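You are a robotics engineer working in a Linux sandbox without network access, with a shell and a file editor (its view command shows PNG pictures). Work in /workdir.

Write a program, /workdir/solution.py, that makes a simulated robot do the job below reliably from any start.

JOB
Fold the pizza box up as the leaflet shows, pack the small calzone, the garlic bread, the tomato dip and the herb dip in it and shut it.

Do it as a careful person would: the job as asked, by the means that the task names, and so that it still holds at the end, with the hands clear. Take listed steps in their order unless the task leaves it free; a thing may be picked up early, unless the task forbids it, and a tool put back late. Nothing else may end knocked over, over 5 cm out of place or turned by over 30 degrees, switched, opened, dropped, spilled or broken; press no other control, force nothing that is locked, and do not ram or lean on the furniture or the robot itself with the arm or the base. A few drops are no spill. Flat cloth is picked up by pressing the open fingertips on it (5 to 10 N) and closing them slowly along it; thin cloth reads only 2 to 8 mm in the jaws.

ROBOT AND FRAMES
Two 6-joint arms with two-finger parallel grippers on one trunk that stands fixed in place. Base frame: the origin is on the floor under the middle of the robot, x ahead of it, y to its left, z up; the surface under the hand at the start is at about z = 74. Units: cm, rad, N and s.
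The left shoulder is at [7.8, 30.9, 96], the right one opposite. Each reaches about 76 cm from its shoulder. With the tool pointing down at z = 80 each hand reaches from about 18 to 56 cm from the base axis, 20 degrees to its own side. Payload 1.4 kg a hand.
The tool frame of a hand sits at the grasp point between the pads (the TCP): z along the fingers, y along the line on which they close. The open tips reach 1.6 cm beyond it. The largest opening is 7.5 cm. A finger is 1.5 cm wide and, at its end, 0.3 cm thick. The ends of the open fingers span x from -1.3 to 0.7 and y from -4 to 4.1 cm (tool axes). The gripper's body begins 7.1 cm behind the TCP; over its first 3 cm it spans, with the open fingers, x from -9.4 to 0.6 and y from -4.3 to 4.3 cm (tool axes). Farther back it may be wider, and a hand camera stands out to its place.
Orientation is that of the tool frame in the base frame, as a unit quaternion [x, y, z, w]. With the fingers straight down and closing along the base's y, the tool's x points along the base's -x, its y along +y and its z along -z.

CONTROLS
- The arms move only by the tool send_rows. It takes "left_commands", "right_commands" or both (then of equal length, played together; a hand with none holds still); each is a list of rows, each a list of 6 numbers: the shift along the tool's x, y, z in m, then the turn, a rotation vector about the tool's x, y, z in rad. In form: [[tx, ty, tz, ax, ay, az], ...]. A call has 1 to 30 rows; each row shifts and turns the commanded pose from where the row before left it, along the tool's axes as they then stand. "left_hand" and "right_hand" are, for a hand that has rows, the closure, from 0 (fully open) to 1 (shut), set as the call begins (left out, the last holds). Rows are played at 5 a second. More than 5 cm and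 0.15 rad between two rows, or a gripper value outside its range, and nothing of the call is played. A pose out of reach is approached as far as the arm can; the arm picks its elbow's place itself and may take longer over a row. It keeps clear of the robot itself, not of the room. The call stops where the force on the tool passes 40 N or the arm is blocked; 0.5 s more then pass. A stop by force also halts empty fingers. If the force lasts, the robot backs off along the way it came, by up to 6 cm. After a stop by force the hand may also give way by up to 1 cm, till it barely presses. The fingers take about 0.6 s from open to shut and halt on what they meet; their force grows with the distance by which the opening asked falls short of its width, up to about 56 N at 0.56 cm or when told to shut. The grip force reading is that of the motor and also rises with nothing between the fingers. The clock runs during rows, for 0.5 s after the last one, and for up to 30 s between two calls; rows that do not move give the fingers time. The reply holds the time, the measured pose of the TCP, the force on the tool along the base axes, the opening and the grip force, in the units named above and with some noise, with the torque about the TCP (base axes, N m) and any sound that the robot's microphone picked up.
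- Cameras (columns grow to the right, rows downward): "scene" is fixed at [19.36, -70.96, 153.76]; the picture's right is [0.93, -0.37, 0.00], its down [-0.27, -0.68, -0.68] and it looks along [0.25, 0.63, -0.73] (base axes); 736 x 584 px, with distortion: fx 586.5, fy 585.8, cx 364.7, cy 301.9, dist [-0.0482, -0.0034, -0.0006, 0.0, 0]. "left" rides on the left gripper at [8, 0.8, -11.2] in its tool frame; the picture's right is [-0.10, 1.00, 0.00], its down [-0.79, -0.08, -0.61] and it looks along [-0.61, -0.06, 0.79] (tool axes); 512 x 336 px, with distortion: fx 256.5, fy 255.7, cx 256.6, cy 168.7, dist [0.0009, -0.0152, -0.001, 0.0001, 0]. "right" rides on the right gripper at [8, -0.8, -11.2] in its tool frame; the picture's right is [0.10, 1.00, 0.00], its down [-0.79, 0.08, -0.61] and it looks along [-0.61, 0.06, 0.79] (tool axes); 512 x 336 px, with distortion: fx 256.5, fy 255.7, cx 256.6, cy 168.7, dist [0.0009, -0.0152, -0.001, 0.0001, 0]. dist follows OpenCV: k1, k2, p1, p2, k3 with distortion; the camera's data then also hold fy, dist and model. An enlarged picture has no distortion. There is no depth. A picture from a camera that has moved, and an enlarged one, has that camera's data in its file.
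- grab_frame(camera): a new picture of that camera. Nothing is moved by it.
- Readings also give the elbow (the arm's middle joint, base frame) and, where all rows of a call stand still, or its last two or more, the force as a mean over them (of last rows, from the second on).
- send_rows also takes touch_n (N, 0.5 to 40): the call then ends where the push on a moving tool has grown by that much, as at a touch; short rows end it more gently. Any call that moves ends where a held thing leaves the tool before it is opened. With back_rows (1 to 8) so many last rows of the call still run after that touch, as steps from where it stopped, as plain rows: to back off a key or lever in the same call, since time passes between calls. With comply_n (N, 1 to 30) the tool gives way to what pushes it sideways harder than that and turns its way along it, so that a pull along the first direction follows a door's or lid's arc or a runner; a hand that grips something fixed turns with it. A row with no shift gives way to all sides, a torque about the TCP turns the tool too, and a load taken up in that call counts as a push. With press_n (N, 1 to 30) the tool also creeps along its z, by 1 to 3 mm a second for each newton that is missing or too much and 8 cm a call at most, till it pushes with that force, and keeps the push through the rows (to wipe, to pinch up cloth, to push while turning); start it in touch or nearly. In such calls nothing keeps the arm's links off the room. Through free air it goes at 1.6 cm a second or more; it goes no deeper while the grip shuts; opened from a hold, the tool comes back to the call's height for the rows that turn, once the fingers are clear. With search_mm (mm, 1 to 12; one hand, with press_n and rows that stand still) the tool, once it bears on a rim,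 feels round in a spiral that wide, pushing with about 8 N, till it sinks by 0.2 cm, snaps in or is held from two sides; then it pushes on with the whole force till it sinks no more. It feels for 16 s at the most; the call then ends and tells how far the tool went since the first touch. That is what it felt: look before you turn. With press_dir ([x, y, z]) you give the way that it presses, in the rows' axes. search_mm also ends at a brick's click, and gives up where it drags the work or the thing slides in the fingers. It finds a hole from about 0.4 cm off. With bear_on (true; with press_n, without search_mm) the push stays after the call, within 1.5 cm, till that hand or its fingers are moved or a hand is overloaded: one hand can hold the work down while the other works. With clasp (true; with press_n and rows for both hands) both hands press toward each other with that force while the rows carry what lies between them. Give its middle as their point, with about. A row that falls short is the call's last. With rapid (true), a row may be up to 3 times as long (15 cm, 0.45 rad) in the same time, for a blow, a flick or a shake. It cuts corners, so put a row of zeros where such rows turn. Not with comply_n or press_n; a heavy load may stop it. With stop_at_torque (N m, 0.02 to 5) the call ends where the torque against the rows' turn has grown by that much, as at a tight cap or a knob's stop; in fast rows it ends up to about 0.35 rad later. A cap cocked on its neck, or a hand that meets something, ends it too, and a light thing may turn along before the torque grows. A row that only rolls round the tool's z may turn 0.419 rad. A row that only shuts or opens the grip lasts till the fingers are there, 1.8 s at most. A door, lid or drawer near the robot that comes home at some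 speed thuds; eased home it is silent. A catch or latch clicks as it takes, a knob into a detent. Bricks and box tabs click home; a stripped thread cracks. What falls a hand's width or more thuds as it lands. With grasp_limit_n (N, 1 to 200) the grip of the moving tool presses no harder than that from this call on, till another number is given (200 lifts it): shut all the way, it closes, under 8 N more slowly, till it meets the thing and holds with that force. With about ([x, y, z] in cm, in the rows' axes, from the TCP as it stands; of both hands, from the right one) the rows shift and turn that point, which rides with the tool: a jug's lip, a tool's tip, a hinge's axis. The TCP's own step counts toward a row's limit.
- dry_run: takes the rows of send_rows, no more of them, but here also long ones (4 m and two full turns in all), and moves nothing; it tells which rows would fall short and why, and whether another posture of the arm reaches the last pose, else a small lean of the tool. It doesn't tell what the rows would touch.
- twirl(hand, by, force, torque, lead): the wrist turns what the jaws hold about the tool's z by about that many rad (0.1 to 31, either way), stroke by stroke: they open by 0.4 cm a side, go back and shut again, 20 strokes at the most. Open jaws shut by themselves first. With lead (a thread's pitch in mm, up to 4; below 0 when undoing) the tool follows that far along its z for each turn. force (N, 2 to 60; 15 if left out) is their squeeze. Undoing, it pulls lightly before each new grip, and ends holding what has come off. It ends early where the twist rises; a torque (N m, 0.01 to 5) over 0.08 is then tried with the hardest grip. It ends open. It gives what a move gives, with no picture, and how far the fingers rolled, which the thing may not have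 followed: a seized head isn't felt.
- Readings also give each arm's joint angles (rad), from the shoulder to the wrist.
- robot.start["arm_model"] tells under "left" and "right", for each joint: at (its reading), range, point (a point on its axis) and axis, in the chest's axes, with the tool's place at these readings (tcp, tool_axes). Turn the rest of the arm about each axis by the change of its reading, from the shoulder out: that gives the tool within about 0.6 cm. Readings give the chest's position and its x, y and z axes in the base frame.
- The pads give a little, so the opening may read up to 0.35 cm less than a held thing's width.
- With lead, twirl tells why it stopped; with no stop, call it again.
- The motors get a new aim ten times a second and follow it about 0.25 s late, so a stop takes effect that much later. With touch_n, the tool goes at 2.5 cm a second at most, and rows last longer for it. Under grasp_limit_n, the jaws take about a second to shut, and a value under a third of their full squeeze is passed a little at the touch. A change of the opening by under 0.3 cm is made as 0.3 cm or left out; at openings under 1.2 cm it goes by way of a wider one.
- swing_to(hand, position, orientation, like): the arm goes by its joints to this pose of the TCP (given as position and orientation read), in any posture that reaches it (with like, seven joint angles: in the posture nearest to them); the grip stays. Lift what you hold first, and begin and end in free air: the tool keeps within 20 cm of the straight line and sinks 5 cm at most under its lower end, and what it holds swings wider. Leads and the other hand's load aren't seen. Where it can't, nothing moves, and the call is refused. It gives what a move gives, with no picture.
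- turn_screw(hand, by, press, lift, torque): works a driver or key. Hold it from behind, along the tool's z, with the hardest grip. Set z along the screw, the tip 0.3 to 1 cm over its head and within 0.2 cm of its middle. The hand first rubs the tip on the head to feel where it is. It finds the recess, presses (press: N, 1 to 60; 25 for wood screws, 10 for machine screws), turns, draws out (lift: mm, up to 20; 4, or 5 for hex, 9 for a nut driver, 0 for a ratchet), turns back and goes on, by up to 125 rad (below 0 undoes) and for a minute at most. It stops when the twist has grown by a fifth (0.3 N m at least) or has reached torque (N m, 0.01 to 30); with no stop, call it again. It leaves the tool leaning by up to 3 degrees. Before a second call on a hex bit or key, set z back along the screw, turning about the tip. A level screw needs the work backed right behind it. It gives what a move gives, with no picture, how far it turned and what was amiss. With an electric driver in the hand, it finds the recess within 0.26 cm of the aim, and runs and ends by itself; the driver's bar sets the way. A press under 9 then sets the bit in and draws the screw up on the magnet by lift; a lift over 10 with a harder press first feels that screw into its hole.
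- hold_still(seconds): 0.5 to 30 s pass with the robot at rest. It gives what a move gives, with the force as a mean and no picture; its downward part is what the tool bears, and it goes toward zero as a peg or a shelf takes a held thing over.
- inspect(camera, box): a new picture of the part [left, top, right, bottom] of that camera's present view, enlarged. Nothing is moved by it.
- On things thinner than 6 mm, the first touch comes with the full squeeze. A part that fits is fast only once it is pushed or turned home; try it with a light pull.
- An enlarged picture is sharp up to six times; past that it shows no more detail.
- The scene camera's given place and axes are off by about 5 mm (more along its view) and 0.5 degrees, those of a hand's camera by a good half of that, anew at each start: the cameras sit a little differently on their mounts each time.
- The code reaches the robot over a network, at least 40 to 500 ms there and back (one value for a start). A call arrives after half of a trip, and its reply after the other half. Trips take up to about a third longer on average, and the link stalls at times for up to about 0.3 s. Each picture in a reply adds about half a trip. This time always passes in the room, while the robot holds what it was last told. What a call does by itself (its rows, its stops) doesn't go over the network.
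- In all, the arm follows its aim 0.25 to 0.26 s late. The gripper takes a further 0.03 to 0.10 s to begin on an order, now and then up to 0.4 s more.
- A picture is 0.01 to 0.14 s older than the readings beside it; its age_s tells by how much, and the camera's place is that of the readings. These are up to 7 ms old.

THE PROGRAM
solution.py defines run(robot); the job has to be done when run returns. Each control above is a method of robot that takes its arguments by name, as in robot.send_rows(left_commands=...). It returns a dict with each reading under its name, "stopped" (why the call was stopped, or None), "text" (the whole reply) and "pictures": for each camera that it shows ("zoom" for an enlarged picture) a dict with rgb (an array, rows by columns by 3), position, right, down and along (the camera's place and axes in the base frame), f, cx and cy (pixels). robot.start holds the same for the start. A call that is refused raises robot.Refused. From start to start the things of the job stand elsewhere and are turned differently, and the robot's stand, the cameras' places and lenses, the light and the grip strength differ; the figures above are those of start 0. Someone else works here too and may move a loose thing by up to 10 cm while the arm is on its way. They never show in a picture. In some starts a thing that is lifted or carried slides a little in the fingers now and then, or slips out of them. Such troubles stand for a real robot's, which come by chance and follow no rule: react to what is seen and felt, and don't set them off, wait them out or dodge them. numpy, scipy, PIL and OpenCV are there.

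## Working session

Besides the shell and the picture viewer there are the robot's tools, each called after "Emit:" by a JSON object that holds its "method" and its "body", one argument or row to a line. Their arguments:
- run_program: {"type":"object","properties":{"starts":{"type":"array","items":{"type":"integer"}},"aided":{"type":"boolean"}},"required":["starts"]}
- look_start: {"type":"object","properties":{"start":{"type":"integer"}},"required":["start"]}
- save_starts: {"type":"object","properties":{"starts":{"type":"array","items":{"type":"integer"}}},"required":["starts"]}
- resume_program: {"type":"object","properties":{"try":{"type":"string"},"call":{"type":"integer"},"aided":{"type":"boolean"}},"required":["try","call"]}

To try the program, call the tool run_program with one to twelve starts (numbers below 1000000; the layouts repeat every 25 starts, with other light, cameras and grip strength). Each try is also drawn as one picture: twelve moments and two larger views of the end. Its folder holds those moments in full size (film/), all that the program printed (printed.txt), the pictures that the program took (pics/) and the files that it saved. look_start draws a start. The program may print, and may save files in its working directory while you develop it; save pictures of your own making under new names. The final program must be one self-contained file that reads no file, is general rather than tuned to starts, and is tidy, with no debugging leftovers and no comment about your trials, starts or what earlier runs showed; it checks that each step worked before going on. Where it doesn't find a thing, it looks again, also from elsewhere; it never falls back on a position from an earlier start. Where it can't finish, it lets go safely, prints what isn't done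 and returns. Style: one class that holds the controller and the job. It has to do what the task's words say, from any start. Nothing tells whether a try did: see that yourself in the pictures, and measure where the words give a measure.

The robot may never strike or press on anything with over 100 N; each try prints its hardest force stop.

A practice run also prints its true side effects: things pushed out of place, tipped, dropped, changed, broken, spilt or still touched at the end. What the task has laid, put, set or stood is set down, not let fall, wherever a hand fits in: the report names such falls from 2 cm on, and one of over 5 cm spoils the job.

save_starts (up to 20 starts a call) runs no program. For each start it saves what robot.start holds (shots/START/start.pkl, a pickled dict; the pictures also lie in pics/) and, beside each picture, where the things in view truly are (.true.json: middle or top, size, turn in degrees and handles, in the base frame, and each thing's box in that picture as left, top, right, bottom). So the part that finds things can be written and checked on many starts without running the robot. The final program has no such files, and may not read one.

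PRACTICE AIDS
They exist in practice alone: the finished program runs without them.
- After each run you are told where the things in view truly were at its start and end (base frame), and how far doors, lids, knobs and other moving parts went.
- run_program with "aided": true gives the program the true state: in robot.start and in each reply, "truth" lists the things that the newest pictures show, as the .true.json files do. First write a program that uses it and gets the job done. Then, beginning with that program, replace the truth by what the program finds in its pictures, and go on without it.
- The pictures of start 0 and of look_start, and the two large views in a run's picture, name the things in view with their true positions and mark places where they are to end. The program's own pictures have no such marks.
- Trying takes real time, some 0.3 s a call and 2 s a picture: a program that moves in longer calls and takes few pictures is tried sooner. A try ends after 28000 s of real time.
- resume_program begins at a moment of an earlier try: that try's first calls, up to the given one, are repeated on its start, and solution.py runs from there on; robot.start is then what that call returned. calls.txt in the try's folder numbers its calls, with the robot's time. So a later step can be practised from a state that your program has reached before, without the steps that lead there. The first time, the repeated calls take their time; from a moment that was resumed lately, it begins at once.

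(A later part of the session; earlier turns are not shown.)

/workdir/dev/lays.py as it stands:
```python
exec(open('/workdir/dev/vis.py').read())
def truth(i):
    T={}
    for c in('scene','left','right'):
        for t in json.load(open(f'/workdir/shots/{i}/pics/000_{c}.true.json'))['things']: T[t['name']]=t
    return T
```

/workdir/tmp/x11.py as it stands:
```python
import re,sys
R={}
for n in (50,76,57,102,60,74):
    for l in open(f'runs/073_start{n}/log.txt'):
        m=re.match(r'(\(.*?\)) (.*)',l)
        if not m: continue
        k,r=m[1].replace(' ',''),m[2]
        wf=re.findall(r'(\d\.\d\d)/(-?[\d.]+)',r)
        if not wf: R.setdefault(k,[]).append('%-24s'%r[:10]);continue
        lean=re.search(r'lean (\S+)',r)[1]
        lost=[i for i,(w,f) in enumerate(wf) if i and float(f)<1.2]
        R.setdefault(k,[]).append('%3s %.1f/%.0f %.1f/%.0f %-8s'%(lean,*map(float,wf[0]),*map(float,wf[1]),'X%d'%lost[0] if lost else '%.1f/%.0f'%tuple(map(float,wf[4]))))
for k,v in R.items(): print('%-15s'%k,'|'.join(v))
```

```bash
cd /workdir && grep -h "^ seat " runs/07[012]_*/log.txt | sed -E 's/.* [lr] \[([^]]*)\] e \[([^]]*)\] F \[([^]]*)\] w([0-9.]*).*/\1 | \2 | \3/' | awk '{print $3, $11}' | sort -k2 -n | awk '{printf "%s/%s ", $1,$2}'; echo; grep -h "stroke" runs/072_start87/log.txt runs/075_start{102,87,96,97}/log.txt | cut -c1-140 | head -50; cat dev/build.py
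```

```text
2./0 2./0 2.2/0 0.6/5 1.3/7 0.2/9 0.4/9 0.8/9 0.2/10 0.7/10 0.8/10 1.1/10 0.1/11 0.2/11 0.2/11 0.2/11 0.4/11 0.5/11 0.6/11 0.6/11 0.6/11 0.6/11 0.6/11 0.6/11 0.6/11 0.7/11 0.9/11 1.5/11 1.6/11 -0./12 -0./12 -0.1/12 -0.2/12 0.2/12 0.2/12 0.2/12 0.3/12 0.4/12 0.4/12 0.4/12 0.5/12 0.5/12 0.5/12 0.6/12 0.6/12 0.6/12 0.6/12 0.6/12 0.7/12 0.7/12 0.7/12 0.7/12 0.7/12 0.7/12 0.7/12 0.7/12 0.7/12 1.1/12 1.1/12 1.5/12 1.6/12 1.8/12 1.9/12 2./12 -0./13 0.1/13 0.2/13 0.4/13 0.4/13 0.5/13 0.6/13 0.6/13 0.7/13 0.7/13 0.8/13 1.6/13 1.7/13 1.9/13 0.4/14 0.5/14 0.6/14 0.8/14 1.4/14 1.5/14 1.5/14 1.7/14 1.9/14 0.1/15 2./15 0.1/16 1.3/16 1.5/16 1.6/16 1.8/16 1.3/17 1.6/17 1.7/17 1.7/17 2./17 1.3/18 1.4/18 1.7/18 1.8/18 1.1/19 1.2/19 1.3/19 1.6/19 1.7/19 1.7/19 1.8/19 1.2/20 1.3/20 1.3/20 1.3/20 1.5/20 1.6/20 1.7/20 1.7/20 1.8/20 1.8/20 1.9/20 2./20 -0./21 0.7/21 1.5/21 1.6/21 1.6/21 1.7/21 1.8/21 2./21 1.3/22 1.8/22 2./22 1.6/23 1.7/23 1.8/23 1.9/23 2./23 1.3/24 1.5/24 2./24 2./24 1.4/25 1.8/25 1.8/25 1.7/26 1.6/27 
 stroke 637 r [-1.4 -9.7 4.7] e [0.1 -0.1 2.7] F [0 -2 21] w0.79 ls=86 lfe=91 fr=90 to=44 in=110
 stroke 667 r [0.1 -9.9 4.7] e [0.1 -0.1 3.5] F [-2 0 23] w0.68 lfe=90 fr=90 in=124
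 stroke 697 r [0.2 -10. 4.7] e [0.2 -0.2 3.6] F [-2 0 24] w0.68 lfe=90 fr=90 to=37 in=125
 stroke 727 r [0.2 -9.9 4.7] e [0.2 -0.1 3.6] F [-3 0 23] w0.68 lfe=90 fr=90 in=127
 stroke 757 r [0.2 -9.9 4.7] e [0.2 -0.1 3.6] F [-2 0 23] w0.68 lfe=90 fr=90 in=126
 stroke 787 r [0.2 -9.8 4.7] e [0.2 0. 3.5] F [-2 0 24] w0.68 lfe=90 fr=90 in=128
 stroke 817 r [0.1 -10. 4.7] e [0.1 -0.2 3.5] F [-3 0 24] w0.68 lfe=90 fr=90 in=126
 stroke 884 r [1.6 -10.1 4.7] e [0.1 -0.3 3.6] F [-2 0 22] w0.68 lfe=90 fr=90 in=126
 stroke 914 r [1.5 -10.1 4.7] e [0. -0.4 3.6] F [-2 -1 20] w0.68 lfe=90 fr=90 in=126
 stroke 944 r [1.7 -10.1 4.7] e [0.2 -0.3 3.6] F [-2 0 21] w0.68 lfe=90 fr=90 to=36 in=125
 stroke 974 r [1.7 -10. 4.7] e [0.2 -0.2 3.6] F [-2 0 22] w0.68 lfe=90 fr=90 to=37 in=126
 stroke 1004 r [1.7 -10. 4.7] e [0.2 -0.2 3.6] F [-1 0 22] w0.68 lfe=90 fr=90 in=126
 stroke 1034 r [1.7 -10.1 4.7] e [0.2 -0.3 3.6] F [-1 0 21] w0.68 lfe=90 fr=90 in=126
 stroke 1064 r [1.6 -10.1 4.7] e [0.1 -0.3 3.5] F [-2 0 22] w0.68 lfe=90 fr=90 in=126
 stroke 1094 r [1.8 -10. 4.7] e [0.3 -0.2 3.6] F [-2 0 22] w0.68 lfe=90 fr=90 to=36 in=126
 stroke 1163 r [0.1 -10.1 4.7] e [0.1 -0.3 3.6] F [-2 0 23] w0.68 lfe=90 fr=90 in=126
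 stroke 1193 r [1.6 -9.8 4.8] e [0.1 -0. 3.6] F [-7 0 27] w0.65 lfe=90 fr=90 to=38 in=125
 stroke 1223 r [1.6 -9.7 5.1] e [0.1 0.1 3.9] F [-4 0 24] w0.00 lfe=93 fr=91 to=67 in=70 rfe=93
 stroke 1253 r [0.3 -10. 4.7] e [0.3 -0.2 3.5] F [-2 0 23] w0.76 ls=90 lfe=90 fr=90 to=16 in=138
 stroke 1283 r [-1.2 -9.7 4.1] e [0.3 0.1 3. ] F [-2 0 18] w0.90 ls=90 lfe=90 fr=91 to=34 in=131
 stroke 1313 r [-1.8 -10.1 1.2] e [-0.3 -0.4 0. ] F [1 0 0] w0.83 lfe=90 fr=91 to=57 in=122
 stroke 1475 r [0.2 -10. 4.7] e [0.2 -0.2 3.6] F [-1 0 23] w0.65 lfe=90 fr=90 in=130
 stroke 1505 r [1. -10.2 1.1] e [-0.5 -0.4 -0.1] F [1 -1 0] w0.83 lfe=90 fr=91 to=57 in=122
 stroke 671 r [-1.5 -9.8 3.7] e [0. -0.2 1.8] F [0 -2 15] w0.80 lfe=90 ls=88 fr=90 to=61 in=118 rfe=90 rs=88
 stroke 703 r [-1.4 -8.9 1.5] e [0.1 0.8 0.4] F [2 5 0] w3.46 lfe=90 ls=90 fr=88 to=-1 in=136 rfe=90
 stroke 767 r [-1.4 -9.4 1.8] e [0.1 0.4 0.7] F [2 3 3] w4.30 lfe=89 ls=90 fr=78 to=6 in=118 rfe=89
 stroke 814 r [1.6 -9.1 1.9] e [0.1 0.7 0.7] F [2 2 3] w4.03 lfe=89 ls=90 fr=82 to=1 in=126 rfe=89 rs=90
 stroke 859 r [-0.1 -9.8 1.7] e [-0.1 -0. 0.5] F [3 2 3] w4.44 lfe=88 fr=72 in=106
 stroke 908 r [-1.7 -9.6 1.9] e [-0.2 0.2 0.8] F [1 0 4] w4.48 lfe=88 fr=75 in=109
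 stroke 972 r [1.3 -9.1 1.9] e [-0.2 0.7 0.8] F [1 2 3] w4.30 lfe=100 ls=92 fr=79 to=3 in=117 rfe=89
 stroke 1019 r [0.1 -9.3 1.9] e [0.1 0.4 0.7] F [2 3 3] w4.34 lfe=89 fr=78 to=6 in=115 rfe=89
 stroke 629 r [-1.4 -9.3 4.9] e [0.1 0.3 2.9] F [0 0 20] w0.00 ls=88 lfe=108 fr=91 to=81 in=9 rs=88 rfe=108
 stroke 657 r [-1.6 -9.9 1.7] e [-0.1 -0.1 0.6] F [3 1 7] w0.86 lfe=90 fr=90 to=70 in=111 rfe=90
 stroke 714 r [-0.4 -10.1 1.3] e [-0.4 -0.3 0.1] F [0 0 5] w0.83 lfe=90 fr=90 to=71 in=110 rfe=90
 stroke 771 r [-0.4 -10.1 1. ] e [-0.4 -0.3 -0.1] F [0 0 3] w0.86 lfe=90 fr=90 to=70 in=110 rfe=90
 stroke 828 r [-0.3 -10.2 1.2] e [-0.3 -0.4 0. ] F [-1 -1 0] w0.86 lfe=90 fr=90 to=71 in=110 rfe=90
 stroke 887 r [-0.3 -10.1 0.8] e [-0.3 -0.3 -0.4] F [0 0 0] w0.86 lfe=90 fr=90 to=59 in=121 rfe=90
 stroke 954 r [-0.3 -8.8 1.3] e [-0.3 0.9 0.2] F [0 4 0] w3.53 ls=90 lfe=89 fr=87 to=-2 in=136 rfe=90
 stroke 1023 r [1.4 -10.2 1.6] e [-0.1 -0.4 0.5] F [1 0 5] w4.82 fr=66 to=18 in=96
 stroke 1089 r [1.3 -9.3 1. ] e [-0.2 0.5 -0.1] F [0 4 0] w3.35 ls=90 lfe=90 fr=88 to=-0 in=138 rfe=90
 stroke 1140 r [-1.3 -10.4 0.6] e [0.2 -0.6 -0.6] F [2 0 0] w0.86 ls=90 lfe=90 fr=91 to=58 in=122 rs=90 rfe=90
 stroke 714 r [-1.3 -8.6 5.1] e [0.2 1.1 3.1] F [-1 0 18] w0.00 lfe=114 ls=88 fr=91 to=81 in=8 rfe=115 rs=88
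 stroke 742 r [-1.5 -9.6 2.1] e [-0. 0.1 0.9] F [0 -1 5] w1.62 lfe=90 fr=90 to=80 in=87 rfe=90
 stroke 820 r [-1.7 -9.6 1.4] e [-0.2 0.2 0.3] F [3 1 0] w4.29 lfe=88 fr=78 to=7 in=113 rfe=88
 stroke 867 r [-1.6 -9.8 1.6] e [-0.1 -0. 0.5] F [1 2 2] w4.36 lfe=88 fr=77 to=8 in=112 rfe=88
 stroke 912 r [-1.5 -9.5 1.7] e [0. 0.2 0.5] F [4 1 2] w4.33 lfe=107 ls=92 fr=79 to=5 in=112 rfe=89
 stroke 957 r [-1.5 -10.4 1.2] e [-0. -0.6 0.1] F [2 0 1] w0.85 lfe=90 fr=90 to=62 in=118 rfe=90
 stroke 833 l [1.5 -9.1 5.1] e [0. 0.6 3.2] F [0 0 18] w0.00 ls=88 rs=88 rfe=112 fr=91 to=85 lfe=111
 stroke 859 l [1.3 -9.6 1.8] e [-0.2 0.2 0.7] F [0 0 3] w1.48 rfe=90 fr=90 to=75 in=95 lfe=90
 stroke 940 l [1.7 -10. 0.5] e [0.2 -0.3 -0.6] F [1 0 -1] w0.84 ls=92 rs=92 rfe=90 fr=91 to=57 in=122 lfe=90
# usage: build.py LASTSTEP [rundir-prefix mark]...
import sys,glob,pickle,base64,zlib
src=''.join(open(f).read() for f in sorted(glob.glob('/workdir/src/[a-y]_*.py')))
state=[]
for r,mark in zip(sys.argv[2::2],sys.argv[3::2]):
    d=sorted(glob.glob('/workdir/runs/%s*'%r))[0];m=pickle.loads(pickle.load(open(d+'/marks.pkl','rb'))[mark])
    m['reading']={k:v for k,v in m['reading'].items() if k not in('pictures','truth')}
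    state.append(base64.b64encode(zlib.compress(pickle.dumps(m))).decode());print(d.split('/')[-1],'call',m['calls'])
open('/workdir/solution.py','w').write(src+'\nLAST=%r\n'%sys.argv[1]+open('/workdir/dev/dev.py').read()+'\nSTATE=%r\n'%state)
```

```bash
cd /workdir && awk '/== fold_back_ears/,0' runs/075_start93/log.txt | cut -c1-150 | head -50; grep -h "left hand): the force\|right hand): the force" runs/07[012]_*/log.txt | cut -c1-80 | wc -l;  grep "the force on the tool" runs/07[012]_*/log.txt | cut -c1-80
```

```text
== fold_back_ears: call 527, 742 s, real 1237
hold 1.2
 upright 555 r [-1.6 -9.2 3.4] e [-0.1 0. 0.1] F [0 -1 1] w5.06 lfe=85 fr=69 ls=82 to=4 rfe=86
place [37.5 -15. 20. ] cost 4.1+0.0 12
look 579 0.68 [37.5 -14.7 19.7] rfe=80(87)
look 592 0.71 [37.1 -14.1 19.5] fr=52(52)
hold 2.1
 stroke 622 r [-1.6 -9.7 5. ] e [-0.1 -0.1 3. ] F [-5 0 26] w0.00 lfe=91 fr=90 ls=89 to=91 in=4 rfe=91 rs=89
look 633 0.66 [37.1 -14.1 19.6] fr=53(53) to=52(50)
 stroke 648 r [-1.9 -9.7 1.7] e [-0.4 0.1 0.6] F [-1 -1 2] w1.34 lfe=90 fr=90 to=72 in=98 rfe=90
 closed 657 r [-1.9 -9.8 2. ] e [-0. -0.1 -0.2] F [0 1 0] w0.86 in=109
 leant 664 r [-7.5 -9.9 2.4] e [0. -0.1 -0. ] F [-2 0 0] w1.34
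 rail 667 r [-7.4 -9.9 2.1] e [0.1 -0. 0.7] F [-1 -1 18] w1.34
 seat 6 N 670 r [-7.4 -9.8 2.2] e [0.1 0. 0.7] F [-4 0 19] w1.02
 rail 673 r [-7.4 -10. 2.1] e [0.1 -0.1 0.6] F [-3 -1 26] w1.38
 seat 12 N 676 r [-7.4 -9.8 2. ] e [0.1 0. 0.6] F [-5 0 27] w0.99
 rail 679 r [-7.7 -9.9 1.8] e [-0.2 -0.1 0.3] F [-2 0 30] w1.38
 seat 29 N 682 r [-7.7 -9.8 1.7] e [-0.2 0. 0.3] F [-3 0 30] w0.96
look 695 0.84 [37.2 -14.1 19.6] fr=54(53) to=47(55) in=69(61)
 stroke 714 r [-0.8 -9.9 1. ] e [-0.8 -0.1 -0.2] F [-4 0 1] w0.83 lfe=90 fr=90 to=71 in=109 rfe=90
 leant 721 r [-7.4 -9.9 2.4] e [0.1 -0. 0. ] F [-1 0 1] w1.44
 rail 724 r [-7.4 -9.9 2.2] e [0.1 -0. 0.8] F [-1 -1 17] w1.44
 seat 9 N 727 r [-7.3 -9.8 2.2] e [0.2 0. 0.8] F [-3 0 19] w1.02
 rail 730 r [-7.3 -9.9 2.1] e [0.2 -0.1 0.6] F [-2 0 26] w1.41
 seat 12 N 733 r [-7.3 -9.8 2.1] e [0.2 -0. 0.6] F [-4 0 28] w0.99
 rail 736 r [-7.7 -9.9 1.8] e [-0.2 -0.1 0.3] F [-2 0 30] w1.41
 seat 33 N 739 r [-7.7 -9.8 1.8] e [-0.2 0. 0.3] F [-5 1 32] w0.96
look 752 0.68 [37.3 -14.1 19.7] fr=54(53) to=63(55) in=53(61)
 stroke 771 r [0.6 -9.9 0.8] e [-0.9 -0.1 -0.3] F [-5 0 0] w0.83 lfe=90 fr=90 to=70 in=110 rfe=90
 leant 778 r [-7.3 -9.9 2.4] e [0.2 -0. -0. ] F [-1 0 1] w1.44
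 rail 781 r [-7.2 -9.9 2.1] e [0.3 -0.1 0.7] F [0 -1 16] w1.44
 seat 9 N 784 r [-7.2 -9.8 2.2] e [0.3 0. 0.7] F [-3 0 20] w0.99
 rail 787 r [-7.4 -9.9 2. ] e [0.1 -0.1 0.6] F [0 -1 25] w1.38
 seat 12 N 790 r [-7.3 -9.7 2. ] e [0.2 0.1 0.6] F [-2 1 28] w0.99
 rail 793 r [-7.6 -9.8 1.7] e [-0.1 -0. 0.3] F [-1 0 28] w1.38
 seat 33 N 796 r [-7.6 -9.7 1.7] e [-0.1 0.1 0.3] F [-3 0 31] w0.96
look 809 0.79 [37.3 -14.1 19.7] fr=54(53) to=43(54) in=73(62)
 stroke 828 r [0.6 -9.9 0.9] e [-0.9 -0.1 -0.3] F [-2 0 1] w0.83 lfe=90 fr=90 to=70 in=110 rfe=90
 leant 835 r [-7.4 -9.8 2.4] e [0.1 0. -0. ] F [-1 0 0] w1.44
 rail 838 r [-7.3 -9.8 2.2] e [0.2 0. 0.7] F [-2 0 17] w1.44
 seat 8 N 841 r [-7.4 -9.7 2.1] e [0.1 0.1 0.7] F [-3 0 19] w0.99
 rail 844 r [-7.4 -9.9 2. ] e [0.1 -0. 0.6] F [-1 0 24] w1.38
 seat 12 N 847 r [-7.3 -9.7 2. ] e [0.2 0.1 0.6] F [-2 0 28] w0.99
 rail 850 r [-7.7 -9.8 1.7] e [-0.2 0. 0.3] F [-2 0 30] w1.38
 seat 34 N 853 r [-7.6 -9.7 1.7] e [-0.1 0.1 0.3] F [-5 0 31] w0.96
look 866 0.79 [37.2 -13.9 19.9] fr=53(53) to=14(54) in=103(61)
!! 882 stopped in row 2 (left hand): the force on the tool passed its limit a
FAIL 882 roll_front:2107 stroke:2024 follow:904 send:2581 send:836 break_off:853 RuntimeError: a move was stopped
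 end lfe=90 fr=90 to=70 in=111 rfe=90
look 904 0.11 [38.5 -18.7 17.8] ERR [5. 3.6 3.5] fr=35(54) to=16(54) in=100(63)
4
runs/070_start67/log.txt:!! 523 stopped in row 5 (right hand): the force on the 
runs/070_start70/log.txt:!! 631 stopped in row 2 (left hand): the force on the t
runs/071_start50/log.txt:!! 632 stopped in row 3 (left hand): the force on the t
runs/071_start65/log.txt:!! 1494 stopped (right hand) the force on the tool pass
runs/071_start65/log.txt:!! 1494 stopped (right hand): the force on the tool pas
```

```bash
cd /workdir && cat tmp/cz.py; awk '/== fold_flap/,0' runs/075_start96/log.txt | cut -c1-170 | head -40; echo; grep -h "carry calzone\|carry garlic" runs/07[0125]_*/log.txt | awk '{print $2, $(NF-7), $(NF-8)}' | sort | tr '\n' ';' | cut -c1-1500
```

```text
import sys;A=sys.argv[1:];sys.argv=sys.argv[:1]
exec(open('/workdir/dev/lays.py').read())
import glob
d=glob.glob('/workdir/runs/'+A[0])[0];a,b=map(int,A[1:3])
M=pickle.load(open(d+'/marks.pkl','rb'));m=pickle.loads(M['fold_flap']);arm=m['arms']['left'];G=m['gauge']
ev=[]
for c,p,r,t in pickle.load(open(d+'/pics.pkl','rb')):
    if 'calzone' in t and t['calzone']['t']==c and a-30<=c<=b: ev.append((c,0,t['calzone']))
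for s in pickle.load(open(d+'/sent.pkl','rb')):
    if a<=s[0]<=b and s[1]=='left': ev.append((s[0],1,s))
last=None
for c,k,e in sorted(ev,key=lambda e:e[:2]):
    if k==0:
        C=G@shift(0,0,1)@on_table(*e['centre'][:2],e['yaw']);e=dict(e);e.pop('t');e.pop('name')
        if e!=last: print(c,e,C[:2,3].round(1))
        last=e
    else:
        P=np.linalg.inv(C)@true_pose(arm,e[8])[0]
        print(c,e[2][-2:],apply(P,TIP*UP).round(1),'y',P[:3,1].round(2),'z',P[:3,2].round(2),'F',np.round(e[9]),e[10])
== fold_flap: call 1273, 1461 s, real 2356
spot calzone 0.87 [74.66 42.3 188. ] 1.0
spot garlic bread 0.88 [61.96 40.38 12. ] 1.0
board [68.66 41.5 9. ]
 drawn l [22.9 45.7 0.8] e [1.7 0.1 -0.5] F [5 0 9] w0.00
 drawn l [21.2 45.6 0.8] e [1.6 0.1 -0.4] F [5 0 9] w0.00
spot calzone 0.89 [73.22 41.98 188. ] 1.0
spot calzone 0.90 [73.06 42.14 188. ] 1.0
spot garlic bread 0.83 [60.36 39.9 12. ] 1.0
board [67.46 41.34 9. ]
 drawn l [23.7 53.3 0.8] e [1.4 0.1 -0.4] F [5 0 10] w0.00
 drawn l [21.9 53.1 0.8] e [1.2 -0.1 -0.4] F [5 0 10] w0.00
spot calzone 0.88 [71.62 41.66 188. ] 1.0
spot calzone 0.88 [71.46 41.98 188. ] 1.0
spot garlic bread 0.85 [59.24 39.26 12. ] 1.0
board [65.86 40.78 9. ]
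spot garlic bread 0.86 [59.08 39.42 12. ] 1.0
carry garlic bread 0.9 2.3 3.1 [4.67 5.86 9.8 9.62 9.44]
spot garlic bread 0.75 [58.92 39.58 12. ] 1.0
 picked 6.6 N l [24.2 49.1 1.2] e [0.1 0.1 0.3] F [2 0 2] w3.74
 set l [3.7 2.7 0.3] e [-0.2 0.1 -0.1] F [0 0 1] w3.74
look 1400 0.76 [40. -11.7 5.5] lfe=96(90) rfe=98(90)
spot garlic bread 0.85 [43.95 -8.19 96. ] 0.27
spot calzone 0.90 [71.78 41.98 188. ] 1.0
carry calzone 5.5 3.9 3.4 [4.5 6.35 12.19 11.14 9.39]
spot calzone 0.68 [71.78 41.82 188. ] 1.0
!! 1423 stopped in row 9 (left hand): the held thing left the tool; the comman
 picked 3.3 N l [35.4 50.4 1.3] e [0.2 0.1 0.3] F [-1 0 0] w4.17
!! 1435 stopped in row 7 (left hand): the held thing left the tool; the comman
look 1458 0.75 [40.1 -11.6 5.5] lfe=97(90) rfe=98(90)
spot calzone 0.87 [69.7 36.06 212. ] 1.0
spot calzone 0.83 [70.02 36.38 212. ] 1.0
carry calzone 4.6 4.7 3.5 [4.5 12.35 12.19 11.14 9.39]
spot calzone 0.69 [70.18 36.54 212. ] 1.0
!! 1479 stopped in row 8 (left hand): the held thing left the tool; the comman
 picked 3.5 N l [33.2 44.5 1.3] e [0.1 0. 0.3] F [0 0 0] w4.36
 set l [-3.4 4.2 0.8] e [0.1 -0.2 0.3] F [0 1 3] w4.36
spot calzone 0.92 [36.48 -8.66 100. ] 0.27
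== calzone: call 1515, 1730 s, real 2588
== garlic: call 1515, 1730 s, real 2588

calzone 0.0 calzone;calzone 0.0 calzone;calzone 0.0 calzone;calzone 0.0 calzone;calzone 0.0 calzone;calzone 0.0 calzone;calzone 0.0 calzone;calzone 0.0 calzone;calzone 0.0 calzone;calzone 0.0 calzone;calzone 0.0 calzone;calzone 0.0 calzone;calzone 0.0 calzone;calzone 0.0 calzone;calzone 0.1 calzone;calzone 0.2 calzone;calzone 0.2 calzone;calzone 0.2 calzone;calzone 0.3 calzone;calzone 0.4 calzone;calzone 0.5 calzone;calzone 10.3 calzone;calzone 2.5 calzone;calzone 3.6 0.8;calzone 4.0 calzone;calzone 4.0 calzone;calzone 4.1 calzone;calzone 4.6 calzone;calzone 4.6 calzone;calzone 5.3 0.0;calzone 5.3 0.0;calzone 5.3 calzone;calzone 5.4 calzone;calzone 5.5 calzone;calzone 5.6 calzone;calzone 5.6 calzone;calzone 5.7 calzone;calzone 6.0 calzone;calzone 6.5 calzone;calzone 6.5 calzone;calzone 6.7 calzone;calzone 7.1 calzone;calzone 8.4 calzone;calzone 8.7 calzone;calzone 9.4 calzone;garlic 0.0 bread;garlic 0.0 bread;garlic 0.0 bread;garlic 0.0 bread;garlic 0.1 bread;garlic 0.2 bread;garlic 0.2 bread;garlic 0.4 bread;garlic 0.4 bread;garlic 0.6 bread;garlic 0.6 bread;garlic 0.8 bread;garlic 0.9 bread;garlic 1.2 bread;garlic 1.4 1.4;garlic 1.6 0.5;garlic 1.6 bread;garlic 1.9 1.5;garlic 1.9 bread;garlic 2.0 bread;garlic 2.0 bread;garlic 2.0 bread;garlic 2.0 bread;garlic 2.1 bread;garlic 2.3 1.6;garlic 2.6 bread;garlic 3.0 bread;garlic 3.4 1.4;garlic 3.6 1.5;garlic 3.6 bread;garlic 3.8 0.0;garlic 3.9 0.0;garlic 4.2 0.0;garlic 4.7 0.0;garlic 7.2 0.0;
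```

```bash
cd /workdir && cat dev/x11.py; grep -h -A1 "carry" runs/075_start{84,87,95}/log.txt | grep -v "^--" | cut -c1-130; cat dev/dev.py
```

```text
def run(robot):
    s = Dev(robot); ITEMS['calzone'].seen_at = 1.3
    try:
        s.calibrate(); s.find_things(); s.mark('calibrate'); s.mark('find_things')
        h = s.side_of('calzone'); arm = s.arms[h]; sh = arm.point[0]
        s.move_item('garlic bread', h, s.box @ shift(0, 24, CARD) @ turn(UP, yaw_of(s.places['garlic bread']) - yaw_of(s.box)))
        home = s.places['calzone'].copy(); home[:2, 3] = s.places['board'][:2, 3]
        far = apart(s.places['calzone'], shift(sh)) > 53
        if far: home[:2, 3] = s.places['calzone'][:2, 3] + (0 if apart(s.places['calzone'], shift(sh)) < 59 else home[:2, 3] - s.places['calzone'][:2, 3])
        want = 45 if far else 0
        C = [(0, 0, t, z) for z in (0, .5) for t in (0, -10, 10)] + [(0, 0, 0, 1), (0, 0, -20, 0), (0, 0, 20, 0), (0, 0, 5, 0)]
        C += [(a, y, t, 0) for a, y in ((1.5, 0), (1.5, 20), (2.5, 0), (2.5, 22), (3.1, 30)) for t in (0, -10, 8)]
        def wf(): return '%.2f/%.1f' % (s.reading[h + '_grip_width'], s.reading[h + '_finger_force'])
        P = s.P
        for along, yaw, tilt, z in C:
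            try:
                s.P = lambda *a: P(*a) if a[0] == '!!' and 0 else None
                s.locate('calzone', h); pl = s.places['calzone']; sg = np.sign(pl[:3, 0] @ (sh - pl[:3, 3]))
                mid = -2.6 + np.sqrt(5.2 ** 2 - (along + 1.9 * sin(yaw)) ** 2) / 2
                opts = []
                for lean, roll in itertools.product(range(-48, 49, 4), (0, 180)):
                    pose = turn(UP, -sg * yaw) @ finger_pose(0, tilt, lean, roll)
                    low = min((apply(pose, (x, 0, TIP)) for x in (-.5, .5)), key=lambda p: p[2]) * min(1, abs(lean) / 12)
                    pose = shift(sg * along - low[0], mid - low[1], .55 * abs(sin(lean)) + 3 * abs(sin(tilt))) @ pose
                    opts.append(option([shift(0, 0, 4) @ pose, pose], OPEN, (abs(lean) - want) ** 2 / 50, lean=lean, roll=roll))
                ways = s.rate(h, opts, s.solids(['calzone']), pl)
                if not ways: P((along, yaw, tilt, z), 'no way', pl[:3, 3], yaw_of(pl)); continue
                way = ways[0]; out = [(along, yaw, tilt, z), 'lean %.0f fl%.0f' % (np.degrees(np.arcsin(way.poses[1][2, 0])), pl[2, 3] - TABLE)]
                s.travel(h, way.poses[0], OPEN); s.follow(h, shift(0, 0, .9) @ way.poses[1], pace=1); s.settle(h, .25)
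                s.follow(h, way.poses[1], width=6.2, pace=.4); z0 = s.pose(h)[2, 3] - way.poses[1][2, 3]
                s.push(h, -4 * UP); z1 = s.pose(h)[2, 3] - way.poses[1][2, 3]; f1 = s.reading[h + '_wrist_force'][2]
                arm.goal, arm.force, arm.trim = s.joints(h), np.zeros(3), np.zeros(6); s.grip(h, 6.2, rows=1)
                if z: s.follow(h, shift(0, 0, z) @ s.goal(h)); s.settle(h, .1)
                z2 = s.pose(h)[2, 3] - way.poses[1][2, 3]
                out += ['z %.2f %.2f(%.0fN) %.2f(%.0fN)' % (z0, z1, f1, z2, s.reading[h + '_wrist_force'][2])]
                s.grip(h, 4.5, rows=8, grasp_limit_n=8); out.append(wf())
                s.grip(h, 2.8, rows=8, grasp_limit_n=6); out.append(wf())
                s.call('grab_frame', camera=h); out.append('#%d' % s.calls); g = s.goal(h)
                up = shift(0, 0, 2) @ g
                s.follow(h, up); out += ['up', wf()]
                d = unit(pl[:3, 0] * sg) * 5
                s.follow(h, [shift(d) @ up, up, shift(d) @ up, up], pace=2.5); out += ['mv', wf()]
                s.wait(6); out += ['6s', wf()]
                if s.reading[h + '_finger_force'] > 1.5:
                    back = shift((home - pl)[:3, 3]) @ turn(UP, np.clip((yaw_of(home) - yaw_of(pl) + sg * yaw + 180) % 360 - 180, -15, 15), pl[:3, 3])
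                    try: s.follow(h, back @ up); g = back @ g; s.set_place('calzone', back @ pl)
                    except RuntimeError: out.append('noback')
                    s.follow(h, shift(0, 0, .2) @ g, pace=.7); out.append(wf())
                s.release(h); s.follow(h, shift(0, 0, 5) @ g)
                P(*out)
            except (RuntimeError, robot.Refused) as e:
                P((along, yaw, tilt, z), 'ERR', e); Job.stand_clear(s)
        s.P = P
    except Exception:
        s.__dict__.pop('P', None); s.failed(); s.P('CRASH')
    finally:
        for n, o in (('views', VIEWS), ('sent', SENT), ('marks', s.marks), ('pics', s.pics)): pickle.dump(o, open(n + '.pkl', 'wb'))
carry herb dip 0.0 0.0 1.3 [4.7 4.7 4.7 4.7 4.7]
spot herb dip 0.71 [42.16 -40.88 0. ] 0.0
carry tomato dip 0.6 0.1 1.3 [4.56 4.56 4.56 4.56 4.56]
spot tomato dip 0.71 [57.3 -38.34 0. ] 0.0
carry calzone 6.7 4.9 4.7 [4.59 9.92 9.75 9.59 9.42]
spot calzone 0.85 [63.56 44.18 256. ] 1.0
carry calzone 6.5 4.9 4.5 [4.59 9.92 9.75 9.59 9.42]
spot calzone 0.84 [63.72 44.34 256. ] 1.0
carry calzone 6.5 4.9 4.5 [4.59 9.92 9.75 9.59 9.42]
spot calzone 0.82 [64.04 44.02 256. ] 1.0
carry garlic bread 2.0 5.0 3.4 [5.13 4.91 8.69 11.57 9.74]
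spot garlic bread 0.85 [60.1 28.8 76. ] 1.0
carry tomato dip 0.5 2.3 2.3 [4.56 4.64 7.47 10.3 10.38]
spot tomato dip 0.70 [53.18 -50.18 0. ] 0.0
carry herb dip 0.0 3.2 2.2 [4.7 4.75 7.56 10.36 10.42]
spot herb dip 0.68 [39.82 -50.34 0. ] 0.0
carry calzone 0.0 5.3 4.9 [4.6 7.38 16.15 13.59 9.2 ]
spot calzone 0.93 [44.82 36.96 32. ] 1.0
carry garlic bread 0.8 4.5 4.2 [4.68 4.46 7. 9.54 9.33]
spot garlic bread 0.84 [56.2 43.4 32. ] 1.0
carry tomato dip 0.0 1.2 2.3 [4.7 4.77 7.59 10.4 10.47]
spot tomato dip 0.71 [41.66 -49.62 0. ] 0.0
carry herb dip 6.6 1.6 4.5 [5.14 5.23 8.08 10.93 11.03]
spot herb dip 0.25 [75.34 -36.66 0. ] 0.0
carry herb dip 6.7 2.4 3.2 [5.08 5.19 8.05 10.91 11.03]
spot herb dip 0.26 [71.5 -35.38 0. ] 0.0
carry herb dip 0.0 0.0 1.3 [4.7 4.7 4.7 4.7 4.7]
spot herb dip 0.45 [31.3 -48.16 0. ] 0.0
carry herb dip 0.0 0.0 1.7 [7.7 7.7 7.7 7.7 7.7]
spot herb dip 0.69 [31.14 -48.16 0. ] 0.0
carry calzone 0.0 3.7 4.8 [16.6 16.39 16.18 13.64 9.26]
spot calzone 0.93 [41.6 33.22 24. ] 1.0
carry garlic bread 0.2 5.0 6.3 [4.67 7.46 16.24 13.7 9.32]
spot garlic bread 0.83 [54.2 38.54 20. ] 1.0
carry tomato dip 0.0 1.9 2.3 [4.7 4.78 7.61 10.44 10.52]
spot tomato dip 0.72 [37.28 -55.9 0. ] 0.0
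carry herb dip 0.0 2.4 2.3 [4.7 4.77 7.59 10.4 10.47]
spot herb dip 0.65 [45.84 -50.66 0. ] 0.0

import pickle, base64, time, traceback, zlib
np.set_printoptions(precision=2, suppress=True, linewidth=200)
TRUE_NAME = {'front wall': 'front', 'wall top': 'top', 'inner wall': 'inner', 'back wall': 'back', 'lid flap': 'flap',
             'left lid wing': 'left wing', 'right lid wing': 'right wing', 'small calzone': 'calzone'}
def short(n): return ''.join(w[0] for w in n.split()) if ' ' in n else n[:2]
SENT, VIEWS = [], {}
class Dev(Job):
    def __init__(s, robot):
        s.f = open('log.txt', 'w'); s.pics = []; s.truth = {}; s.marks = {}; s.calls = 0; s.shown = {}; s.done = []; s.gauge = None; s.tt = -1
        if STATE and robot.start['time_s'] > 1:
            states = [pickle.loads(zlib.decompress(base64.b64decode(x))) for x in STATE]
            s.__dict__.update(min(states, key=lambda d: abs(d['reading']['time_s'] - robot.start['time_s']) / 100 + sum(abs(np.subtract(d['reading'][h + '_position'], robot.start[h + '_position'])).sum() for h in HANDS))); s.robot = robot; s.shown = {}
        else:
            Job.__init__(s, robot); s.keys = set(robot.start); s.absorb(robot.start)
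        s.t0 = time.time()
    def P(s, *a): print(*[' '.join(str(o).split()).replace('[ ', '[') for o in a], file=s.f, flush=True)
    def absorb(s, r):
        for t in r.get('truth', []):
            n = t['name'].replace('pizza box ', ''); s.truth[TRUE_NAME.get(n, n)] = dict(t, t=s.calls)
        if 'truth' in r: s.tt = s.calls
    def call(s, control, **a):
        r = Job.call(s, control, **a); s.calls += 1; s.absorb(r)
        if r.get('pictures'): s.pics.append((s.calls, r['pictures'], {k: v for k, v in s.reading.items() if k not in ('pictures', 'truth', 'text')}, dict(s.truth)))
        if control != 'dry_run':
            for k in r:
                if k not in s.keys and not any(w in k for w in ('allow a turn', 'mean force', 'taken', 'times', 'so far', 'stopped in')): s.P('!!', s.calls, k, r[k])
            if r.get('stopped'): s.P('!!', s.calls, r['stopped'][:70])
        elif 'fall short' in r['text']: s.P('!! DRY', r['text'][:300])
        return r
    def mark(s, name):
        s.done.append(name)
        s.marks[name] = pickle.dumps({k: v for k, v in s.__dict__.items() if k not in ('f', 'pics', 'marks', 'robot')})
        s.P('== %s: call %d, %.0f s, real %.0f' % (name, s.calls, s.reading['time_s'], time.time() - s.t0))
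    def note(s, tag, hand=None, pic=False):
        out = [tag]
        if pic and s.truth: s.call('grab_frame', camera=hand); out.append(s.calls)
        if hand:
            B = np.linalg.inv(s.box); p = apply(B @ s.pose(hand), TIP * UP); g = apply(B @ s.goal(hand), TIP * UP)
            out += [hand[0], p.round(1), 'e', (p - g).round(1), 'F', (B[:3, :3] @ s.reading[hand + '_wrist_force']).astype(int), 'w%.2f' % s.reading[hand + '_grip_width']]
        for n, t in s.truth.items():
            if 'now' in t and abs(s.shown.get(n, 0) - t['now']) > 3: out.append('%s=%.0f' % (short(n), t['now'])); s.shown[n] = t['now']
        s.P(' ', *out)
    def tracked(s, fit, names):
        out = ['look', s.calls, '%.2f' % fit.match, fit.state[:3].round(1)]
        VIEWS[s.calls]['look'] = (s.state(), names, fit.state)
        if s.gauge is not None:
            T = s.gauge @ s.true_box(); e = fit.state[:3] - (*T[:2, 3], yaw_of(T)); e[2] = (e[2] + 180) % 360 - 180
            if abs(e / (.35, .35, 1.2)).max() > 1: out += ['ERR', e.round(1)]
        for n, a in zip(CREASES, fit.state[3:]):
            t = s.truth.get(n); t = t['now'] if t and t['t'] > s.calls - 4 else None
            if n in names or (t is not None and abs(t - a) > 6): out.append('%s=%.0f%s' % (short(n), a, '' if t is None else '(%.0f)' % t))
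            if t is not None: s.shown[n] = t
        if names or len(out) > 4 or fit.match < .6: s.P(*out)
    def send(s, aims, **k):
        Job.send(s, aims, **k)
        for h in aims: a = s.arms[h]; SENT.append((s.calls, h, [f.name for f in traceback.extract_stack()[-4:-1]], np.array(aims[h]), a.goal, a.lead, a.trim, a.force, s.joints(h), s.reading[h + '_wrist_force'], s.reading[h + '_grip_width']))
    def travel(s, hand, *a, **k):
        Job.travel(s, hand, *a, **k); e = 1000 * (s.joints(hand) - s.arms[hand].goal)
        if abs(e).max() > 70: s.P('travel miss', hand, e.round())
    def failed(s):
        tb = traceback.format_exc().split('\n'); s.P('FAIL', s.calls, *[l.split(' in ')[-1] + ':' + l.split('line ')[1].split(',')[0] for l in tb if 'File' in l][1:], tb[-2])
        if s.truth: s.call('grab_frame', camera='scene'); s.note('end')
    def stand_clear(s):
        s.failed(); Job.stand_clear(s)
    def true_box(s):
        t = s.truth; c = np.array(t['pizza box']['centre']); now = t['pizza box']['t']
        L = {'left side': (-9.65, 0), 'right side': (9.65, 0), 'front': (0, -10.18), 'back': (0, 10.17)}
        z = sum(complex(*(np.array(t[n]['pivot']) - c)[:2]) * complex(*v).conjugate() for n, v in L.items() if n in t and t[n]['t'] == now)
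        return on_table(c[0], c[1], np.degrees(np.angle(z + 100 * np.exp(1j * np.radians(t['pizza box']['yaw'])))))
    def calibrate(s):
        Job.calibrate(s)
        if s.truth: s.gauge = s.box @ np.linalg.inv(s.true_box())
    def view(s, *a, **k):
        v = Job.view(s, *a, **k); VIEWS[s.calls] = {k: x for k, x in vars(v).items() if k not in ('tones', 'open')}
        VIEWS[s.calls].update(open=np.packbits(v.open), cast=s.casts[v.camera] + np.float32(0)); v.call = s.calls
        return v
def run(robot):
    s = Dev(robot)
    try:
        for what, step, creases in s.steps():
            name = step.args[0].split()[0] if hasattr(step, 'args') else step.__name__
            if name not in s.done:
                if not s.attempt(what, step, creases): break
                s.mark(name)
            if name == LAST: break
    except Exception:
        s.failed(); s.P('CRASH')
    finally:
        for n, o in (('views', VIEWS), ('sent', SENT), ('marks', s.marks), ('pics', s.pics)): pickle.dump(o, open(n + '.pkl', 'wb'))
```

```bash
cd /workdir && export OMP_NUM_THREADS=1 && python3 tmp/cz.py '075_start96' 1412 1490 | cut -c1-170; grep -h "picked" runs/075_*/log.txt | cut -c1-100; ls runs/075_start96; sed -n 1418,1436p runs/075_start96/calls.txt | cut -c1-200
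```

```text
1398 {'centre': [71.5, 43.4, 76.5], 'size': [10.4, 5.4, 3.0], 'yaw': -169.0, 'tilt': 0, 'foot_top_z': [75.0, 78.0]} [71.9 41.6]
1412 ['settle', 'grip'] [ 1.4 -0.5  4.9] y [-0.03 -1.   -0.  ] z [-0.69  0.02 -0.72] F [ 2. -1. -0.] 7.5
1414 ['settle', 'grip'] [ 1.1 -0.5  5.6] y [-0.03 -1.   -0.  ] z [-0.7   0.02 -0.72] F [ 0.  1. -1.] 7.5
1417 ['close_on', 'follow'] [ 1.3 -0.4  1.3] y [-0.03 -1.   -0.  ] z [-0.69  0.02 -0.72] F [1. 0. 1.] 7.5
1419 ['close_on', 'follow'] [ 1.5 -0.4  0.2] y [-0.03 -1.   -0.  ] z [-0.69  0.02 -0.73] F [-2. -0.  3.] 6.31
1421 ['push', 'follow'] [ 1.6 -0.4 -0. ] y [-0.03 -1.   -0.  ] z [-0.68  0.02 -0.73] F [-1. -1.  6.] 6.31
1425 ['send', 'send'] [ 1.4 -0.4  0.3] y [-0.03 -1.    0.  ] z [-0.69  0.02 -0.72] F [-2.  0.  0.] 4.55
1425 ['close_on', 'grip'] [ 1.4 -0.4  0.3] y [-0.03 -1.    0.  ] z [-0.69  0.02 -0.72] F [-2.  0.  0.] 4.55
1427 ['close_on', 'grip'] [ 1.3 -0.5  0.3] y [-0.03 -1.    0.  ] z [-0.69  0.02 -0.72] F [-2.  0.  0.] 4.17
1429 ['move_item', 'follow'] [ 1.7 -0.4  1.1] y [-0.03 -1.    0.  ] z [-0.68  0.02 -0.74] F [ 1.  0. -2.] 3.86
1431 ['settle', 'grip'] [ 1.1 -0.4  2.7] y [-0.03 -1.    0.  ] z [-0.69  0.02 -0.72] F [ 3.  1. -2.] 3.83
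1433 ['settle', 'grip'] [ 1.3 -0.4  2.5] y [-0.03 -1.    0.  ] z [-0.69  0.02 -0.72] F [ 5.  0. -1.] 3.83
1439 ['send', 'send'] [43.8 42.   6.6] y [-1.    0.08  0.  ] z [ 0.04  0.52 -0.85] F [-2.  2.  1.] 3.33
1439 ['move_item', 'follow'] [43.8 42.   6.6] y [-1.    0.08  0.  ] z [ 0.04  0.52 -0.85] F [-2.  2.  1.] 3.33
1441 ['settle', 'grip'] [43.4 42.6  7.3] y [-1.    0.08  0.01] z [ 0.03  0.53 -0.85] F [-2.  1.  0.] 3.33
1443 ['settle', 'grip'] [43.9 42.   6.5] y [-1.    0.08 -0.01] z [ 0.05  0.51 -0.86] F [-1.  1.  1.] 3.33
1445 ['settle', 'grip'] [43.8 42.3  6.8] y [-1.    0.08  0.  ] z [ 0.04  0.53 -0.85] F [ 2. -2. -0.] 3.33
1447 ['settle', 'grip'] [43.8 42.3  6.7] y [-1.    0.08  0.  ] z [ 0.04  0.52 -0.85] F [-0. -0. -1.] 3.33
1449 ['move_item', 'grip'] [43.7 42.2  6.7] y [-1.    0.08  0.  ] z [ 0.04  0.52 -0.85] F [ 0. -0. -2.] 7.47
1451 ['push', 'follow'] [43.7 42.2  6.7] y [-1.    0.08  0.  ] z [ 0.04  0.52 -0.85] F [-0. -0. -1.] 7.47
1453 ['lift_off', 'follow'] [43.7 42.3  9.9] y [-1.    0.08  0.  ] z [ 0.04  0.53 -0.85] F [ 1.  0. -1.] 7.47
1455 ['travel', 'travel'] [41.8 41.6  8.4] y [-0.95 -0.32 -0.06] z [-0.05  0.34 -0.94] F [-2.  2. -0.] 7.47
1456 {'centre': [69.7, 37.9, 76.5], 'size': [10.4, 5.4, 3.0], 'yaw': -146.0, 'tilt': 0, 'foot_top_z': [75.0, 78.0]} [70.  36.1]
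1460 ['travel', 'travel'] [ 2.  -8.8 14.4] y [-0.7   0.52  0.49] z [-0.54  0.07 -0.84] F [-3.  0. -0.] 7.47
1465 ['travel', 'travel'] [ 7.4 -3.  12.9] y [ 0.81 -0.31 -0.49] z [-0.36  0.4  -0.84] F [2. 1. 0.] 7.47
1468 ['travel', 'travel'] [1.2 0.  5.1] y [-0.02 -1.    0.01] z [-0.69  0.01 -0.72] F [-5. -0.  1.] 7.47
1470 ['settle', 'grip'] [ 0.8 -0.1  5.5] y [-0.02 -1.   -0.  ] z [-0.7   0.01 -0.71] F [ 4. -1.  1.] 7.47
1473 ['close_on', 'follow'] [ 1.  -0.3  1.3] y [-0.01 -1.    0.  ] z [-0.7   0.01 -0.72] F [0. 0. 1.] 7.47
1475 ['close_on', 'follow'] [ 1.1 -0.3  0.2] y [-0.01 -1.    0.01] z [-0.69  0.   -0.72] F [-3. -1.  3.] 6.17
1477 ['push', 'follow'] [ 1.2 -0.4 -0. ] y [-0.02 -1.    0.01] z [-0.69  0.   -0.72] F [-1. -2.  7.] 6.17
1481 ['send', 'send'] [ 1.  -0.5  0.3] y [-0.01 -1.    0.02] z [-0.7  -0.   -0.72] F [1. 0. 0.] 4.49
1481 ['close_on', 'grip'] [ 1.  -0.5  0.3] y [-0.01 -1.    0.02] z [-0.7  -0.   -0.72] F [1. 0. 0.] 4.49
1483 ['close_on', 'grip'] [ 1.  -0.3  0.3] y [-0.02 -1.    0.02] z [-0.7  -0.   -0.72] F [1. 0. 0.] 4.36
1485 ['move_item', 'follow'] [ 1.4 -0.4  1.1] y [-0.02 -1.    0.01] z [-0.68  0.   -0.74] F [-1. -0. -2.] 4.36
1487 ['settle', 'grip'] [ 1.1 -0.2  2.5] y [-0.02 -1.    0.  ] z [-0.69  0.01 -0.73] F [ 5. -0. -0.] 4.36
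 picked 7.5 N r [-21.2 -17.7 1. ] e [-0.2 -0. -0.1] F [-1 0 1] w4.58
 picked 8.8 N r [-16.9 -32.5 1. ] e [-0.2 -0.1 -0.1] F [0 0 3] w4.58
 picked 6.3 N r [-1. -36.3 1. ] e [0.1 -0.1 -0. ] F [-1 0 0] w4.67
 picked 4.6 N l [28.7 49.8 1.4] e [0.2 0.1 0.2] F [0 0 0] w4.75
 picked 5.3 N l [24.6 38.5 1.6] e [0.1 0.3 0.1] F [0 0 0] w3.67
 picked 9.2 N r [9.7 -39.8 1.3] e [0. 0. 0.2] F [1 -1 -1] w4.58
 picked 9.4 N r [-4.4 -38.7 1.1] e [0.1 -0.1 0. ] F [0 0 5] w4.60
 picked 3.9 N l [10.4 52.7 1.1] e [0. -0.1 0.1] F [0 0 0] w4.86
 picked 7.2 N l [23.1 58.2 1.2] e [0. 0.1 0.1] F [1 0 1] w3.64
 picked 7.7 N r [-2.3 -33.1 1.1] e [0. -0.1 -0. ] F [-1 0 0] w4.57
 picked 7.6 N r [32.9 -24.2 2.1] e [0.1 0.2 0. ] F [0 0 0] w4.57
 picked 8.0 N r [-21.2 -24.7 1. ] e [-0. 0.1 -0.1] F [0 0 4] w4.58
 picked 4.1 N l [-1.4 47.4 1. ] e [-0. 0.1 0.1] F [0 0 0] w4.70 fr=54 to=53 rfe=86
 picked 7.0 N l [10.8 54. 1.2] e [-0. 0.2 0.1] F [0 0 2] w3.68
 picked 8.2 N r [2.6 -41.9 0.9] e [0. 0.1 -0.2] F [0 0 3] w4.58
 picked 7.5 N r [10.4 -35.6 1.2] e [0. -0. 0.1] F [0 1 0] w4.52
 picked 7.8 N r [2.6 -37.6 1.1] e [0. -0. 0.] F [0 0 0] w4.56
 picked 8.3 N r [-10.1 -28.7 1. ] e [-0.1 -0.1 -0.1] F [2 0 0] w4.55
 picked 6.6 N l [24.2 49.1 1.2] e [0.1 0.1 0.3] F [2 0 2] w3.74
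 picked 3.3 N l [35.4 50.4 1.3] e [0.2 0.1 0.3] F [-1 0 0] w4.17
 picked 3.5 N l [33.2 44.5 1.3] e [0.1 0. 0.3] F [0 0 0] w4.36
 picked 4.2 N r [-13.3 -45.1 1.2] e [0.1 -0.1 0.1] F [1 -1 0] w4.63
 picked 7.7 N r [-0.5 -39.1 1.2] e [0.4 -0.2 0.1] F [-3 1 0] w4.58
 picked 5.8 N r [-39.8 27.9 1.3] e [-0.1 -0.2 0.2] F [1 0 0] w4.54
calls.txt
film
film.png
log.txt
marks.pkl
pics
pics.pkl
printed.txt
sent.pkl
solution.py
views.pkl
1418 1632.2 s dry_run
1419 1633.8 s send_rows
1420 1633.9 s dry_run
1421 1634.7 s send_rows
1422 1634.8 s dry_run
1423 1637.2 s send_rows
1424 1637.3 s dry_run
1425 1638.1 s send_rows
1426 1638.2 s dry_run
1427 1640.7 s send_rows
1428 1640.8 s dry_run
1429 1642.8 s send_rows
1430 1642.8 s dry_run
1431 1643.7 s send_rows
1432 1643.8 s dry_run
1433 1644.6 s send_rows
1434 1644.7 s dry_run
1435 1647.2 s send_rows
1436 1647.3 s dry_run
```

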